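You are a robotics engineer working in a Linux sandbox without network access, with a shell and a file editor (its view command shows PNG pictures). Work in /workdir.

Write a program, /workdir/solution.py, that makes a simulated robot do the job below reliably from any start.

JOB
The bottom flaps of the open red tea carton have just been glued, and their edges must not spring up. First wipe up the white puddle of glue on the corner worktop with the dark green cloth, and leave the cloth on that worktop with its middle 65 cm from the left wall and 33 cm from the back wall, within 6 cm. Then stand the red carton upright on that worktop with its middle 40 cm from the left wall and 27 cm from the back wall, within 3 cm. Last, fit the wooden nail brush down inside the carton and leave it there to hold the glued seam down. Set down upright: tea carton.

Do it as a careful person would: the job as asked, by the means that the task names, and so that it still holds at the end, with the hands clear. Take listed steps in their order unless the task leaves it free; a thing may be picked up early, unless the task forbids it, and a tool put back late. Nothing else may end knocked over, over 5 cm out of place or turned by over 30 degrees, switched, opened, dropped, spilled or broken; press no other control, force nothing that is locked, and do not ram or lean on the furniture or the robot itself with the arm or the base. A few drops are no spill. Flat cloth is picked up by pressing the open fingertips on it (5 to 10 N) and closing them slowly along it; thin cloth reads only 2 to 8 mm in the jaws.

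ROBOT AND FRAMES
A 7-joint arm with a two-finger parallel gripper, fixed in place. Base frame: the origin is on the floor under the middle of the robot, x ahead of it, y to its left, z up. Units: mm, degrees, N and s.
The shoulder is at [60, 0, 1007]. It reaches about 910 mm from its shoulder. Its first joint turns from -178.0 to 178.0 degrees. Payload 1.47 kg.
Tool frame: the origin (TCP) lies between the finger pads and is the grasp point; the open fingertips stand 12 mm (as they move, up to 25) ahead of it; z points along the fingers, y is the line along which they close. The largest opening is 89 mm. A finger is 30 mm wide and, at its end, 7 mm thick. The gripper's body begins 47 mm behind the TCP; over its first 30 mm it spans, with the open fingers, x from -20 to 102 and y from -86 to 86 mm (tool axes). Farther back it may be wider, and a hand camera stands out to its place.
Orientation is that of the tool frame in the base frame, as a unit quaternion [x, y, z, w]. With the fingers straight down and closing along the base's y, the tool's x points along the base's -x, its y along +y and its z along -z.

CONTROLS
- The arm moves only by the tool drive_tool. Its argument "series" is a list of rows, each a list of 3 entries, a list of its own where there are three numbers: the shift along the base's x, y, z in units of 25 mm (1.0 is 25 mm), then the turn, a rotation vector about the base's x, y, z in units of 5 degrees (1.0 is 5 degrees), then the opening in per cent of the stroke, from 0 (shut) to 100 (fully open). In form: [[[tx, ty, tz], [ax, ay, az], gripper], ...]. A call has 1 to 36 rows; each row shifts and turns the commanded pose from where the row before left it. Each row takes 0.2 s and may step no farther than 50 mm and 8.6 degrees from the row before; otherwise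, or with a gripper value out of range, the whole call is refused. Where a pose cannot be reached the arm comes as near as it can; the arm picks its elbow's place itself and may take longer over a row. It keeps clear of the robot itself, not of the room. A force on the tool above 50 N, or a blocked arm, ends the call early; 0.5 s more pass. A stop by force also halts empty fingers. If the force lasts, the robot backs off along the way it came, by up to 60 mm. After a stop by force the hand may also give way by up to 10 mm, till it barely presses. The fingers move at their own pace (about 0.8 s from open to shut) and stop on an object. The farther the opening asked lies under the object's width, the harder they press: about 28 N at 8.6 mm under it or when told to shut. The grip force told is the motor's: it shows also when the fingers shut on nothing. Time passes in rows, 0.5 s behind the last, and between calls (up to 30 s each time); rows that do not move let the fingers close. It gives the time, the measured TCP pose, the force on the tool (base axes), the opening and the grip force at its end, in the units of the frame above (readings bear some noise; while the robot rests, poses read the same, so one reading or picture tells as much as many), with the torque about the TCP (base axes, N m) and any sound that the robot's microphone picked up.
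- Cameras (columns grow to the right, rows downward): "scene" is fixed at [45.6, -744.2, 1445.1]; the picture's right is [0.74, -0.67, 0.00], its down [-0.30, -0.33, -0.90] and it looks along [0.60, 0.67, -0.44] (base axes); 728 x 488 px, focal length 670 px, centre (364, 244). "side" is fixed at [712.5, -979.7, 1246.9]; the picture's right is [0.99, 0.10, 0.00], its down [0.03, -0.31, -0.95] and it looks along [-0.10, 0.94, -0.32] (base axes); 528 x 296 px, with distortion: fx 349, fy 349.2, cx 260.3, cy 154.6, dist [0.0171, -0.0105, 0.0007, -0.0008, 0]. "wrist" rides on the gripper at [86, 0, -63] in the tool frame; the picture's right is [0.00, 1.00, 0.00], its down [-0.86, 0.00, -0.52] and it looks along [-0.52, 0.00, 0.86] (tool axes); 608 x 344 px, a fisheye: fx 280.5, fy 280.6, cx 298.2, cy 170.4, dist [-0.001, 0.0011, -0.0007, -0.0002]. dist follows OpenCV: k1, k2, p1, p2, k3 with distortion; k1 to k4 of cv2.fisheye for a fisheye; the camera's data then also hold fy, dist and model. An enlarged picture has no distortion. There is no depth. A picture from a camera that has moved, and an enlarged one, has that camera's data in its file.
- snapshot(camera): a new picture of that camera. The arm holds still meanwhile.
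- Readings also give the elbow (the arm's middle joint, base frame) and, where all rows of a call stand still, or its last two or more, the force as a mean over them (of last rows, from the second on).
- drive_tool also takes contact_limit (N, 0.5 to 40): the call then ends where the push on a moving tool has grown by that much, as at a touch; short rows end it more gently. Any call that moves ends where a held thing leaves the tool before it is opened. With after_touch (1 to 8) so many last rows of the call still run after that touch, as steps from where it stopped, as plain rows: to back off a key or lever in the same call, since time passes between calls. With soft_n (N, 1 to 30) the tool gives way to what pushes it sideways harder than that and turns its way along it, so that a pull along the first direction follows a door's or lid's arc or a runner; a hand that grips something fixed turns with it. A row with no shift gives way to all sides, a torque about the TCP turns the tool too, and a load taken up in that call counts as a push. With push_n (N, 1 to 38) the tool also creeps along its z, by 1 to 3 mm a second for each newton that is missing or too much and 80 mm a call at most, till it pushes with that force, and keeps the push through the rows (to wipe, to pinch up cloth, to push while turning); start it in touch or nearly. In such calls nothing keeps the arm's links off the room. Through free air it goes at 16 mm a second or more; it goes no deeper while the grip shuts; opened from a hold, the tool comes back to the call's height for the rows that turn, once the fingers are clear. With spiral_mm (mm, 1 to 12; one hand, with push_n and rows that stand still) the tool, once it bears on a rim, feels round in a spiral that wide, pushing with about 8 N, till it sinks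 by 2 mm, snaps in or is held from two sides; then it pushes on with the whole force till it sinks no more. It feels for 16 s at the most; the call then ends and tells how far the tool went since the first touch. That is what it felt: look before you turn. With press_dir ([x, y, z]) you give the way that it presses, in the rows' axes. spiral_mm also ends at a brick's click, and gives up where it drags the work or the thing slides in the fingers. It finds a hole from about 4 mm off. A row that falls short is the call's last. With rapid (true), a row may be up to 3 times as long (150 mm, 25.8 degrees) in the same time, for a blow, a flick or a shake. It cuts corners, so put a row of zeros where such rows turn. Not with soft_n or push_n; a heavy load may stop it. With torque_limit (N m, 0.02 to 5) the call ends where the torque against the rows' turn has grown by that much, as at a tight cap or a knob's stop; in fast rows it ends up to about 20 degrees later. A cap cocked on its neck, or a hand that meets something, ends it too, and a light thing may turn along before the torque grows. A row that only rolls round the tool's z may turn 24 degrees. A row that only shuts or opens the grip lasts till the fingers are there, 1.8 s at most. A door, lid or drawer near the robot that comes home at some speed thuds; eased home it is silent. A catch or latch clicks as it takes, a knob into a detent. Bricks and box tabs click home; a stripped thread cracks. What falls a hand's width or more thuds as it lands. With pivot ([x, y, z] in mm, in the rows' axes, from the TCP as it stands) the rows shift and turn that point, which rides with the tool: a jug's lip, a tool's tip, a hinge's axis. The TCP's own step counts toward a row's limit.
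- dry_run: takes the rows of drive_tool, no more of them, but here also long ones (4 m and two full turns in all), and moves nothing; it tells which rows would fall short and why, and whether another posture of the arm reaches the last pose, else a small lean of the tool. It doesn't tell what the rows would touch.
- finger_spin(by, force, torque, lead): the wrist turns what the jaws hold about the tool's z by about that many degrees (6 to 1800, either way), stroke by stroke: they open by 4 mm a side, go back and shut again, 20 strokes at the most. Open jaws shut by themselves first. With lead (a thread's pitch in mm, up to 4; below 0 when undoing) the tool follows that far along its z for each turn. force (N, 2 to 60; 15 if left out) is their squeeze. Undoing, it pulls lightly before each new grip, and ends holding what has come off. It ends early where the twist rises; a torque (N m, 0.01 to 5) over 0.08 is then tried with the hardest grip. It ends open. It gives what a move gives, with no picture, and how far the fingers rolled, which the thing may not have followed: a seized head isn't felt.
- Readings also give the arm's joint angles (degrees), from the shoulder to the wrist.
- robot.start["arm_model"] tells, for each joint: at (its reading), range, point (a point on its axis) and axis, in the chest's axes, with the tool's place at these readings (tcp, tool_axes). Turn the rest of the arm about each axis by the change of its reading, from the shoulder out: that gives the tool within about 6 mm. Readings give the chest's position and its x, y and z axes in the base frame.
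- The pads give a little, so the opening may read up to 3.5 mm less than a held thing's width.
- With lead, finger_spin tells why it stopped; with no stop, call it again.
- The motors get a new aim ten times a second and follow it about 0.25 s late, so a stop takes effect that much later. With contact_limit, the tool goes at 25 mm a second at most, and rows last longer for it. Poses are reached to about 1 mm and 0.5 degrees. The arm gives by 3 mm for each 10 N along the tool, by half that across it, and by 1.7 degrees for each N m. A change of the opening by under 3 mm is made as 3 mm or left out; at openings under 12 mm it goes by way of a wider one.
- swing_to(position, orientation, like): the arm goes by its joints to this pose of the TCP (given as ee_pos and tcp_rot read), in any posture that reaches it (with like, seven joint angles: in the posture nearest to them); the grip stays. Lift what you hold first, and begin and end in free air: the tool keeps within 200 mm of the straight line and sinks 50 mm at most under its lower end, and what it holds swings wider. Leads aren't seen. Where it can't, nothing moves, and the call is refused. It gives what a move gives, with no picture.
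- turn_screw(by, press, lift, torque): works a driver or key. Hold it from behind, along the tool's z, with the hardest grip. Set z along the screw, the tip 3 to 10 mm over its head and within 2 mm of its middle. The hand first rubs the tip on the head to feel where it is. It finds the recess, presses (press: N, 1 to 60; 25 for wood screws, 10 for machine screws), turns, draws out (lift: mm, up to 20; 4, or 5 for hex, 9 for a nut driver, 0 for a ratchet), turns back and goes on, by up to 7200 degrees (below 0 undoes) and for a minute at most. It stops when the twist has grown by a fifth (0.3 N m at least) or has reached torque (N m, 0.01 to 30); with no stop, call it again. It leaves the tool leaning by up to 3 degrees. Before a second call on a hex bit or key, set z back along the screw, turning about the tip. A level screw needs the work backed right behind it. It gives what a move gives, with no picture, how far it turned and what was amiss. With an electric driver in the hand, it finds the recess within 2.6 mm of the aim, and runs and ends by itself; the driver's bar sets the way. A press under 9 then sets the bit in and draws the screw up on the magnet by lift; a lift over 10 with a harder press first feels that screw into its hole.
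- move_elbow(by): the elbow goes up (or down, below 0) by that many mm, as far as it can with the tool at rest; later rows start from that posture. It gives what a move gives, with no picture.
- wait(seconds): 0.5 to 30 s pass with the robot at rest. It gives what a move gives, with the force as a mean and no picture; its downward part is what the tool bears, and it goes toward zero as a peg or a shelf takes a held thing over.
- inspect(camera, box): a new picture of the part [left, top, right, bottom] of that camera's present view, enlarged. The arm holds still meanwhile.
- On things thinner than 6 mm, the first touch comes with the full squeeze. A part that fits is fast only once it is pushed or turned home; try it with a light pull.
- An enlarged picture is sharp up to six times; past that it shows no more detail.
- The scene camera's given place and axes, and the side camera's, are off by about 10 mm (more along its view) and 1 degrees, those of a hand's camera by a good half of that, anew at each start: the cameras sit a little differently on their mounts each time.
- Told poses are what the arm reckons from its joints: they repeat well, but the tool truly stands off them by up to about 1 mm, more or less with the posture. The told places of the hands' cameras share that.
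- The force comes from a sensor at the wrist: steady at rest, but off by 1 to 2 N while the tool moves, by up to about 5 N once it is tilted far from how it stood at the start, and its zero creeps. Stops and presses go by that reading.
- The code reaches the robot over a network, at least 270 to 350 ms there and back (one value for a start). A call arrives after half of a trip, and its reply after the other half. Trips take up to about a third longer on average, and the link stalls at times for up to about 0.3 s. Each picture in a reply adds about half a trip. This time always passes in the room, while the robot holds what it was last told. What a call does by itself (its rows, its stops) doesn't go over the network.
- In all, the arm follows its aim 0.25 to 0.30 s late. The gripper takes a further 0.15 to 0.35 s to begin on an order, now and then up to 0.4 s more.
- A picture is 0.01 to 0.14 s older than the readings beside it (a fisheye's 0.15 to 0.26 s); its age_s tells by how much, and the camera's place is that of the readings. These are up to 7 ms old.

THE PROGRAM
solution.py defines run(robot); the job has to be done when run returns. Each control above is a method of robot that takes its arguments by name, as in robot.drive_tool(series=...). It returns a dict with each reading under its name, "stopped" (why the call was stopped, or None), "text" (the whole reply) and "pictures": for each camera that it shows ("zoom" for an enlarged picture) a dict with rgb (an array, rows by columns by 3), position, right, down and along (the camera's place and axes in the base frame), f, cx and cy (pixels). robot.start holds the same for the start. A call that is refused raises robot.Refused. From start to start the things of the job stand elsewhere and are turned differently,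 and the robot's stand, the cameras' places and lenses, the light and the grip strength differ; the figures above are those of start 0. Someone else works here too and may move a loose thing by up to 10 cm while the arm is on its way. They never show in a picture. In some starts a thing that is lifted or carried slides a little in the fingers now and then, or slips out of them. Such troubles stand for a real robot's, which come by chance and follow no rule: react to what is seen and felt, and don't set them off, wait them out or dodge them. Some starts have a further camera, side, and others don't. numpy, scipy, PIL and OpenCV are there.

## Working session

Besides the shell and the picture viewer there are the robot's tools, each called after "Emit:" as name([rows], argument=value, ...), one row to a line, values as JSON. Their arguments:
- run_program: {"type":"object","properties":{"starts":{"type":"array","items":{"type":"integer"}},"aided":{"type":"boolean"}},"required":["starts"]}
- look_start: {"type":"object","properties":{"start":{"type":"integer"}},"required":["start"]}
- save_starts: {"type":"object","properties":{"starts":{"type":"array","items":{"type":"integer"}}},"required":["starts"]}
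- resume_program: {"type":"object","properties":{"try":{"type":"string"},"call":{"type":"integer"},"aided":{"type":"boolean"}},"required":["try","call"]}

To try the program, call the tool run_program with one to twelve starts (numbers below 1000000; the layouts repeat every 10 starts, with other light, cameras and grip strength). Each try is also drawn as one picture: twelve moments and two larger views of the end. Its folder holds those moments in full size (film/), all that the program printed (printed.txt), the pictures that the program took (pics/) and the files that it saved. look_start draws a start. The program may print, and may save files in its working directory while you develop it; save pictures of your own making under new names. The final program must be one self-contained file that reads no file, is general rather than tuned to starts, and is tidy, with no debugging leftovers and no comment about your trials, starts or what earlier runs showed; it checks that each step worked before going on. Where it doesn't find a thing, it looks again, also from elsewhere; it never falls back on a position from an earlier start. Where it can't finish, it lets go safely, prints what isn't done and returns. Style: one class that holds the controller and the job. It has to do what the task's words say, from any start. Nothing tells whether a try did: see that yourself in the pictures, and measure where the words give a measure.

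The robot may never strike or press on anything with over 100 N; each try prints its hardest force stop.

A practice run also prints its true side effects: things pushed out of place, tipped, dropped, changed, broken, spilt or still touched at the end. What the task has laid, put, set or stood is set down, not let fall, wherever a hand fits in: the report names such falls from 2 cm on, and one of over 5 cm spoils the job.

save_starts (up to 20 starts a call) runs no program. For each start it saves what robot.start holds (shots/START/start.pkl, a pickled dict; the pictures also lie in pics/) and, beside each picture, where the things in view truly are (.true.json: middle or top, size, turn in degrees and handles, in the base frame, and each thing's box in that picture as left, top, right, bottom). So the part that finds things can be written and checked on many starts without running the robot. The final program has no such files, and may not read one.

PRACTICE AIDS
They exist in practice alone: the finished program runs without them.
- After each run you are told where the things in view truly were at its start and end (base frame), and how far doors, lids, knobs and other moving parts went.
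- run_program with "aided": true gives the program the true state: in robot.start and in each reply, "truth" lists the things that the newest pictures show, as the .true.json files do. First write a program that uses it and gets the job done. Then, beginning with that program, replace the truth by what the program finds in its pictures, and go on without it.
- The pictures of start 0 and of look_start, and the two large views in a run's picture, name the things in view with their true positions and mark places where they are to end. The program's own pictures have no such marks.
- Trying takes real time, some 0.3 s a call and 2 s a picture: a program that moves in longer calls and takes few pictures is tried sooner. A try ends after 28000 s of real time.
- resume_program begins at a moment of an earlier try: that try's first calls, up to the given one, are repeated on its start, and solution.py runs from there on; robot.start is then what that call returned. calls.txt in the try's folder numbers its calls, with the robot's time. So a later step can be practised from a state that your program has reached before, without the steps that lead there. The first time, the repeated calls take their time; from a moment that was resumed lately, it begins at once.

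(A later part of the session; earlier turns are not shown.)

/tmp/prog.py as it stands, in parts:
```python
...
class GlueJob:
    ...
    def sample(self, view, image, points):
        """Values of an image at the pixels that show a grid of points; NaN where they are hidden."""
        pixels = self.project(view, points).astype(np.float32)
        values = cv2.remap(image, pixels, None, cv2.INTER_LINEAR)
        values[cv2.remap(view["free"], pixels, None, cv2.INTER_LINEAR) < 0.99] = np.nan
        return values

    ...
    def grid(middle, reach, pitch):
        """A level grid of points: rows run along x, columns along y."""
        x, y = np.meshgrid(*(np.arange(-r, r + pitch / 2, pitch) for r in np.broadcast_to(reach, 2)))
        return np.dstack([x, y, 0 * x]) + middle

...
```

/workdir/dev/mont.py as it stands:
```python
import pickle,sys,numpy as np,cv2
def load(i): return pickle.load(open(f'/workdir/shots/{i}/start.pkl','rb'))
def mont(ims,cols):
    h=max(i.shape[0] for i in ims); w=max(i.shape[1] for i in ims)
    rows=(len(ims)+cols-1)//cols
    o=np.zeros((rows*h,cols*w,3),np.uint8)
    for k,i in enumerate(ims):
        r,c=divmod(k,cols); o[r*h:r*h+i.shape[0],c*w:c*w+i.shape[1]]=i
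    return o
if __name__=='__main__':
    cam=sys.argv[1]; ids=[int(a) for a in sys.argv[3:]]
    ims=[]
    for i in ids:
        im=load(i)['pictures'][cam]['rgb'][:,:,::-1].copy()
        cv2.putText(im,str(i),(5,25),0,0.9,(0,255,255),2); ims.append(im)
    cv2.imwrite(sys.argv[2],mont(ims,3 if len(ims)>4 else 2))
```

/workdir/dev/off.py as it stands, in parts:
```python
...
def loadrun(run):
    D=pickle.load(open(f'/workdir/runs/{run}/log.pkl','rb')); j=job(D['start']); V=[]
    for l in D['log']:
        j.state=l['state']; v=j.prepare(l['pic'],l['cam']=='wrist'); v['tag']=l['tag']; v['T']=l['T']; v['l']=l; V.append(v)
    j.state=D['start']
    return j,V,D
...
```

```bash
cd /workdir; cut -c1-210 runs/013_start1/trace.txt | grep -v '^>' | tail -n 62; cat dev/sl.py; cat dev/py
```

```text
  #14 look 5 survey
  #15 drive15  t37 p[454, -388, 82] yaw90 tilt[25, 0] J[43, -10, 0, 144, 3, 21, -5] F[0.2, -0.2, -0.1] w88.8 
  #16 look 6 survey
  #17 drive15  t42 p[433, -358, 95] yaw15 tilt[15, 0] J[36, -2, 9, 128, 0, 39, 75] F[0.1, 0.0, -0.2] w88.8 
  #18 look 7 survey
  #19 drive11  t45 p[437, -332, 101] yaw-35 tilt[10, 0] J[36, 6, 9, 116, -1, 48, 125] F[0.0, -0.4, -0.3] w88.8 
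  #20 look 8 survey
< locate:carton (0.82, [305.1, -235.5, 39.0], arr(3, 3)) yaw 179.6 up 1.0 cpu 0.0
< locate:carton (0.83, [306.0, -237.0, 39.0], arr(3, 3)) yaw -0.2 up 1.0 cpu 0.0
< locate:carton (0.51, [341.3, -202.1, 39.0], arr(3, 3)) yaw -88.7 up 1.0 cpu 0.1
< locate:carton (0.86, [305.6, -236.3, 39.0], arr(3, 3)) yaw -0.1 up 1.0 cpu 0.0
< locate:carton (0.88, [305.3, -236.4, 39.0], arr(3, 3)) yaw 0.4 up 1.0 cpu 0.0
< locate:brush (0.77, [79.5, -336.2, 17.0], arr(3, 3)) yaw 126.9 up 1.0 cpu 0.1
< locate:brush (0.77, [81.8, -334.7, 17.0], arr(3, 3)) yaw -52.2 up 1.0 cpu 0.1
< locate:brush None None cpu 0.0
< locate:brush (0.84, [82.2, -336.2, 17.0], arr(3, 3)) yaw -50.7 up 1.0 cpu 0.1
< locate:brush (0.83, [77.6, -334.0, 17.0], arr(3, 3)) yaw -52.8 up 1.0 cpu 0.1
< survey arr(352, 3) origin [360.5, 919.1, 850.0] yaw -44.82 cam [3.8, 0.9, 12.0, 0.1, 0.1, -0.1] cpu 52.2
  #21 drive4  t48 p[438, -334, 101] yaw-35 tilt[10, 0] J[36, 6, 9, 116, -1, 48, 125] F[0.0, -0.4, -0.2] w88.8 
  #22 drive23  t54 p[281, -434, 144] yaw90 tilt[30, 0] J[57, -21, 11, 144, -16, 29, 34] F[0.4, -0.2, -0.2] w88.8 
  #23 look 9 find:cloth
< find:cloth ([279.1, -355.2, 18.0], arr(3, 3)) yaw 13.9 TRUE ([281.5, -353.4, 13.0], 44.82) cpu 7.9
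< choose:cloth {grip:([279.1, -355.2, 28.0], arr(3, 3)), over:([457.1, -330.3, 75.0], arr(3, 3))}  cpu 0.1
  #24 drive4  t56 p[280, -434, 144] yaw90 tilt[30, 0] J[57, -21, 11, 144, -16, 30, 35] F[0.3, -0.3, -0.3] w66.8 
  #25 drive24  t62 p[279, -355, 90] yaw-30 tilt[0, 0] J[52, 13, 11, 105, -3, 62, 139] F[0.3, 0.2, -0.2] w66.8 
  #26 look 10 has_moved:cloth
< has_moved:cloth False  cpu 1.5
  #27 drive2  t64 p[279, -356, 68] yaw-30 tilt[0, 0] J[52, 14, 11, 107, -3, 58, 139] F[0.4, 0.2, 0.2] w66.8 
  #28 drive19 {'contact_limit': 5} t68 p[279, -354, 34] yaw-30 tilt[0, 0] J[53, 17, 10, 110, -4, 54, 140] F[0.3, -0.4, 2.3] w67.2 stopped in row 15: the force on the tool changed by as much as was asked; the co
  #29 drive26 {'push_n': 7} t74 p[279, -354, 37] yaw-30 tilt[1, 0] J[52, 17, 10, 110, -4, 53, 140] F[0.3, -1.0, 7.3] w18.4 
  #30 drive9  t77 p[280, -355, 78] yaw-30 tilt[0, 0] J[52, 14, 11, 107, -3, 60, 139] F[0.5, 0.1, -0.3] w17.6 
< lift:cloth True  cpu 18.3
< take_cloth True  cpu 81.7
  #31 drive28  t84 p[456, -331, 75] yaw90 tilt[0, 0] J[28, 14, 16, 106, -5, 59, 1] F[0.1, 0.2, -0.9] w16.8 
< carry:cloth True  cpu 41.8
  #32 drive20 {'contact_limit': 4} t87 p[457, -331, 48] yaw90 tilt[0, 0] J[29, 16, 16, 109, -6, 55, 2] F[0.9, 0.2, 1.9] w16.8 stopped in row 12: the force on the tool changed by as much as was asked; the comman
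  #33 drive36 {'push_n': 6} t95 p[437, -296, 43] yaw90 tilt[0, 0] J[32, 23, 16, 100, -8, 58, 5] F[2.5, -2.6, 6.1] w16.8 
  #34 drive36 {'push_n': 6} t103 p[497, -301, 43] yaw90 tilt[1, 0] J[26, 22, 14, 101, -6, 57, -2] F[1.8, 2.5, 5.0] w16.8 
  #35 drive36 {'push_n': 6} t111 p[445, -296, 43] yaw90 tilt[0, 0] J[29, 23, 17, 100, -8, 58, 4] F[-2.3, 2.0, 6.0] w16.8 
  #36 drive8 {'push_n': 6} t113 p[458, -330, 43] yaw90 tilt[1, 0] J[27, 17, 17, 109, -6, 54, 2] F[3.6, -0.4, 5.8] w16.8 
  #37 drive6  t115 p[456, -332, 76] yaw90 tilt[-1, 0] J[27, 15, 18, 106, -5, 61, 1] F[0.1, -0.3, -0.5] w16.8 
< wipe True  cpu 226.2
  #38 drive14  t119 p[651, -330, 75] yaw90 tilt[-1, 0] J[14, 23, 11, 94, -5, 64, -19] F[-0.1, 0.1, -0.6] w16.8 
< carry:cloth True  cpu 22.1
  #39 drive12 {'contact_limit': 3} t122 p[651, -330, 48] yaw90 tilt[-1, 0] J[14, 25, 11, 96, -5, 60, -19] F[1.2, 0.3, 2.4] w16.8 stopped in row 10: the force on the tool changed by as much as was asked; the com
  #40 drive13  t128 p[651, -330, 47] yaw90 tilt[-1, 0] J[14, 25, 11, 96, -5, 60, -19] F[0.3, 0.1, -0.2] w71.5 
  #41 drive10  t130 p[652, -329, 112] yaw90 tilt[-1, 0] J[14, 22, 11, 90, -4, 70, -19] F[0.4, 0.3, 0.0] w71.5 
< put_down:cloth None  cpu 46.2
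  #42 drive4  t133 p[652, -329, 112] yaw90 tilt[-1, 0] J[14, 22, 11, 90, -4, 70, -19] F[0.6, 0.2, 0.1] w88.3 
  #43 drive8  t135 p[652, -405, 148] yaw90 tilt[30, 0] J[7, -10, 9, 132, 28, 34, -50] F[0.1, -0.2, 0.0] w88.3 
  #44 look 11 find:cloth
< find:cloth ([660.2, -330.1, 18.0], arr(3, 3)) yaw 33.1 TRUE ([658.5, -328.4, 20.0], 44.82) cpu 4.9
  #45 drive10  t138 p[455, -392, 116] yaw90 tilt[25, 0] J[13, -16, 30, 141, 19, 29, -16] F[0.1, 0.0, -0.2] w88.3 
  #46 look 12 glue_left
  #47 drive13  t142 p[463, -387, 120] yaw160 tilt[25, 0] J[24, -14, 17, 140, 11, 29, -82] F[0.0, 0.0, 0.0] w88.3 
  #48 look 13 glue_left
< glue_left arr(44, 3)  cpu 6.3
  #49 drive4  t144 p[463, -387, 120] yaw160 tilt[25, 0] J[24, -14, 17, 140, 12, 29, -82] F[0.1, 0.0, -0.1] w88.3 
  #50 drive14  t148 p[660, -406, 143] yaw90 tilt[30, 0] J[11, -9, 4, 132, 28, 34, -51] F[0.3, -0.1, -0.1] w88.3 
  #51 look 14 find:cloth
< find:cloth ([660.2, -330.5, 18.0], arr(3, 3)) yaw 33.1 TRUE ([658.5, -328.4, 20.0], 44.82) cpu 3.8
< choose:cloth None  cpu 0.0
import pickle,sys,cv2,numpy as np
sys.path.insert(0,'/workdir/dev')
from mont import mont
# sl.py cols scale run:idx,idx ...
ims=[]; k=float(sys.argv[2])
for a in sys.argv[3:]:
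    run,_,ids=a.partition(':'); L=pickle.load(open(f'/workdir/runs/{run}/log.pkl','rb'))['log']
    for i,l in enumerate(L):
        if not ids or str(i) in ids.split(',') or l['tag'] in ids.split(','):
            im=(255*(l['pic']['rgb'][:,:,::-1]/255.)**0.7).astype(np.uint8); kk=k*608/im.shape[1]; im=cv2.resize(im,None,fx=kk,fy=kk,interpolation=cv2.INTER_AREA); cv2.putText(im,f"{run[-7:]} {i} {l['tag']}",(5,14),0,0.45,(0,255,255),1); ims.append(im)
cv2.imwrite('/workdir/view/a.png',mont(ims,int(sys.argv[1])))
#!/bin/bash
PYTHONPATH=/workdir/dev:$PYTHONPATH exec python "$@"
```

```bash
cd /workdir; cat > /tmp/g.py <<'E'
from off import *
ims=[]
for run in ('013_start1','013_start0'):
    j,V,D=loadrun(run)
    for v in V:
        if v['tag']=='glue_left':
            l=v['l']; j.axes,j.origin,j.camera_error=l['axes'],l['origin'],l['err']
            pts=j.grid(np.array([456,-328,0.]),(95,85),0.6)
            log=j.sample(v,v['log'],pts); 
            a=np.exp(log)[::-1]; a=a/np.nanmedian(a.mean(2))*110
            ims.append(np.clip(np.nan_to_num(a),0,255).astype(np.uint8)[:,:,::-1].copy())
cv2.imwrite('view/a.png',mont(ims,4))
E
dev/py /tmp/g.py; cp view/a.png view/b.png; python dev/sl.py 2 1 013_start1:glue_left 013_start0:glue_left
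```

```text
(no output)
```

View /workdir/view/a.png

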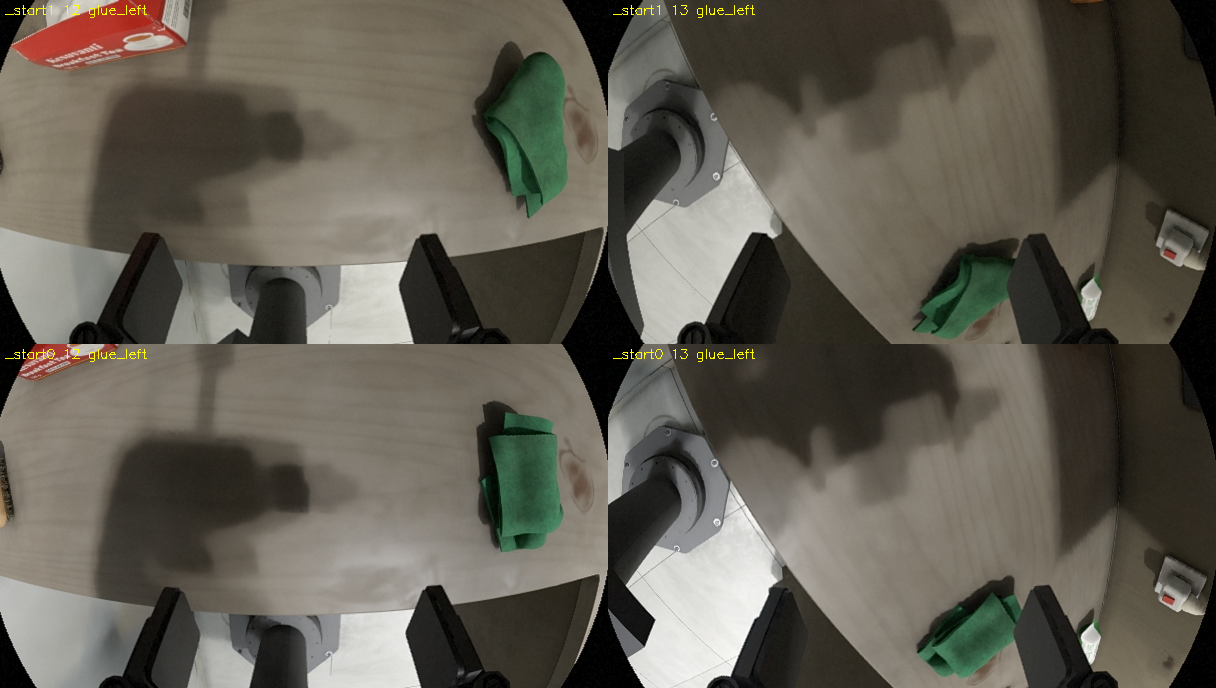

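View /workdir/view/b.png

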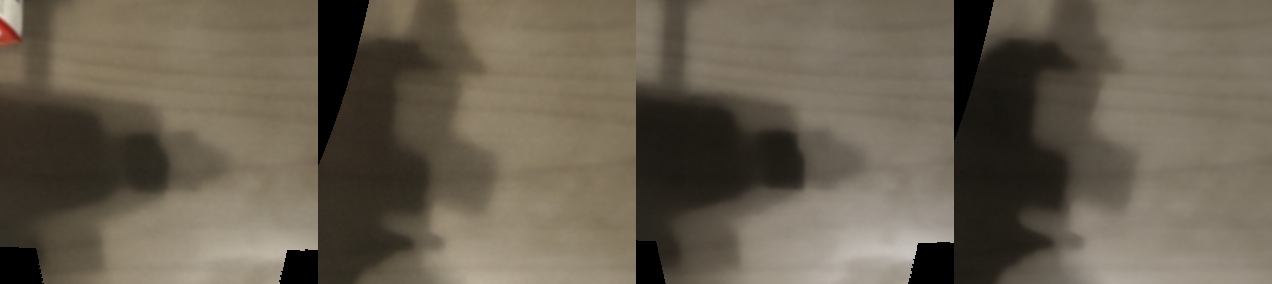

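```bash
cd /workdir; ls dev shots | tr '\n' ' '; echo; cut -c1-190 runs/013_start0/trace.txt | grep -v '^>' | tail -n 66 | grep -v 'locate'; python dev/sl.py 3 0.7 013_start0:15,16,19,20,21,22,23
```

```text
dev: base.py build.sh cam.py iktest.py mont.py off.py overlay.py py room.py showlog.py sl.py tail_common.py tail_full.py tail_gather.py  shots: 0 1 10 11 12 13 14 15 16 17 18 19 2 3 4 5 6 7 8 9 
< find:carton ([219.3, -170.2, 39.0], arr(3, 3)) yaw 0.4 TRUE ([217.2, -171.4, 38.4], -0.09) cpu 4.4
< choose:carton {grip:([283.3, -171.8, 74.1], arr(3, 3)), over:([464.0, -272.0, 92.1], arr(3, 3))}  cpu 0.2
  #52 drive4  t151 p[219, -292, 136] yaw91 tilt[52, 1] J[-78, -21, 92, 136, -20, -8, 43] F[-0.6, -0.7, -0.2] w28.5 
  #53 drive11  t154 p[391, -400, 195] yaw90 tilt[38, 0] J[-2, -30, 2, 149, 2, 24, -2] F[-0.6, -0.5, -0.2] w28.5 
< go_home None  cpu 1.9
  #54 drive12  t157 p[277, -193, 121] yaw92 tilt[24, -7] J[-1, 24, 17, 94, -28, 44, 28] F[-0.6, 0.0, 0.0] w28.5 
  #55 look 15 has_moved:carton
< has_moved:carton False  cpu 1.2
  #56 drive19 {'contact_limit': 3} t162 p[281, -171, 74] yaw92 tilt[24, -7] J[0, 30, 15, 91, -30, 40, 30] F[-0.3, -0.2, -0.3] w28.5 
  #57 drive11  t175 p[282, -171, 74] yaw92 tilt[24, -7] J[0, 30, 15, 91, -30, 40, 30] F[-0.2, -0.2, -0.3] w4.5 
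  #58 drive4  t177 p[282, -171, 93] yaw92 tilt[24, -8] J[0, 29, 15, 90, -29, 43, 28] F[-0.4, -0.3, -2.0] w4.5 
< lift:carton True  cpu 1.9
  #59 drive15  t181 p[465, -272, 92] yaw92 tilt[24, -8] J[-20, 8, 14, 121, -14, 27, 3] F[-0.4, -0.1, -1.6] w4.5 
< carry:carton True  cpu 3.8
  #60 drive14 {'contact_limit': 3} t184 p[465, -271, 80] yaw92 tilt[24, -7] J[-20, 9, 14, 122, -16, 25, 4] F[-0.4, -0.4, -0.1] w2.0 stopped in row 7: the held thing left the tool; the comman
  #61 drive7  t187 p[465, -271, 79] yaw92 tilt[24, -7] J[-20, 9, 14, 122, -16, 25, 4] F[-0.5, -0.5, -0.2] w24.0 
  #62 drive10  t190 p[457, -298, 138] yaw92 tilt[24, -7] J[-20, -1, 15, 123, -9, 33, -1] F[-0.5, -0.2, -0.4] w24.0 
< put_down:carton None  cpu 5.2
  #63 drive4  t192 p[457, -298, 138] yaw92 tilt[24, -7] J[-20, -1, 15, 123, -9, 33, -1] F[-0.4, -0.3, -0.3] w88.8 
  #64 drive10  t195 p[433, -387, 135] yaw105 tilt[50, 13] J[19, -23, -20, 150, 80, 6, -95] F[-0.3, -1.2, 0.0] w88.8 
  #65 look 16 find:carton
< find:carton ([403.0, -274.5, 39.0], arr(3, 3)) yaw 1.6 TRUE ([402.0, -274.7, 38.4], 0.91) cpu 3.5
< stand_carton None  cpu 39.8
  #66 drive4  t197 p[433, -387, 135] yaw105 tilt[50, 13] J[19, -23, -20, 150, 80, 6, -95] F[-0.2, -1.3, -0.1] w88.8 
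  #67 drive4  t199 p[437, -392, 136] yaw107 tilt[50, 15] J[18, -24, -21, 151, 78, 9, -96] F[-0.4, -0.8, -0.1] w88.8 
  #68 look 17 find:carton
< find:carton ([403.8, -274.6, 39.0], arr(3, 3)) yaw 1.5 TRUE ([402.0, -274.7, 38.4], 0.91) cpu 3.0
< stand_carton None  cpu 3.0
  #69 drive4  t201 p[437, -392, 135] yaw107 tilt[50, 15] J[18, -24, -21, 151, 78, 9, -96] F[-0.4, -0.7, -0.1] w88.8 
  #70 drive13  t205 p[142, -389, 142] yaw120 tilt[26, 15] J[-9, -10, 37, 134, 16, 26, -13] F[-0.2, -0.5, -0.1] w88.8 
  #71 look 18 find:brush
< find:brush ([98.6, -323.9, 17.0], arr(3, 3)) yaw 111.1 TRUE ([96.9, -323.2, 16.4], 110.91) cpu 3.7
< choose:brush {grip:([87.2, -294.4, 43.8], arr(3, 3)), way:-1, over:([408.8, -274.4, 181.7], arr(3, 3))}  cpu 0.3
  #72 drive4  t208 p[142, -389, 142] yaw120 tilt[26, 15] J[-9, -10, 37, 134, 16, 26, -13] F[-0.1, -0.6, -0.3] w58.0 
  #73 drive8  t211 p[89, -300, 88] yaw111 tilt[7, 3] J[0, 30, 38, 89, -23, 60, 22] F[-0.2, 0.0, -0.3] w58.0 
  #74 look 19 has_moved:brush
< has_moved:brush False  cpu 1.2
  #75 drive17 {'contact_limit': 3} t216 p[88, -294, 44] yaw111 tilt[7, 3] J[1, 34, 36, 91, -25, 54, 23] F[0.2, -0.3, 0.0] w58.0 
  #76 drive11  t219 p[88, -294, 44] yaw111 tilt[8, 3] J[1, 34, 36, 91, -26, 54, 23] F[0.1, 0.0, 0.1] w36.5 
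  #77 drive5  t221 p[88, -294, 66] yaw111 tilt[8, 3] J[1, 32, 36, 90, -24, 57, 22] F[0.0, -0.1, -0.8] w36.5 
< lift:brush True  cpu 2.3
< take_brush True  cpu 11.1
  #78 drive36  t229 p[267, -274, 181] yaw182 tilt[-2, 55] J[-60, 56, 83, 92, -2, 65, -81] F[1.1, -0.4, -0.4] w36.5 
  #79 drive10  t232 p[409, -274, 180] yaw182 tilt[-2, 55] J[-66, 60, 81, 79, -4, 82, -87] F[0.9, -0.7, -0.4] w36.0 
< carry:brush True  cpu 10.3
  #80 look 20 fit_brush
< brush_in_hand ([-35.1, -0.0, 22.1], arr(3, 3)) ([-11.1, 12.1, 5.1], 3410.49, 3217.31, 11519.66, 7200.02) cpu 0.0
  #81 drive27 {'contact_limit': 3} t239 p[419, -275, 105] yaw181 tilt[-1, 55] J[-67, 64, 76, 84, -7, 76, -92] F[1.2, -0.9, -0.4] w36.0 
  #82 look 21 fit_brush
  #83 drive6  t242 p[419, -275, 105] yaw181 tilt[-1, 55] J[-67, 64, 76, 84, -7, 76, -92] F[1.1, -0.9, 0.2] w45.5 
  #84 drive10  t245 p[472, -274, 143] yaw181 tilt[-1, 55] J[-66, 64, 76, 72, -6, 87, -93] F[1.0, -0.6, -0.1] w45.5 
  #85 drive4  t247 p[472, -274, 143] yaw181 tilt[-1, 55] J[-66, 64, 76, 72, -6, 87, -93] F[1.1, -0.6, -0.1] w88.8 
  #86 drive25  t253 p[392, -401, 194] yaw90 tilt[38, 0] J[-152, 34, 153, 148, -32, 28, 23] F[-0.5, -0.7, -0.2] w88.8 
  #87 swing0  t259 p[392, -400, 195] yaw90 tilt[38, 0] J[0, -31, 0, 149, 0, 24, 0] F[-0.6, -0.9, -0.1] w88.8 
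< go_home None  cpu 7.4
  #88 drive8  t261 p[438, -392, 135] yaw106 tilt[50, 15] J[40, -34, -50, 159, 12, -3, -44] F[-0.6, -1.1, -0.2] w88.8 
  #89 look 22 find:carton
< find:carton ([403.7, -274.3, 39.0], arr(3, 3)) yaw 1.6 TRUE ([402.0, -274.7, 38.4], 0.91) cpu 13.1
< fit_brush None  cpu 53.8
  #90 drive8  t264 p[392, -400, 195] yaw90 tilt[38, 0] J[-2, -31, 2, 149, 2, 24, -1] F[-0.4, -0.6, -0.1] w88.8 
< go_home None  cpu 2.2
```

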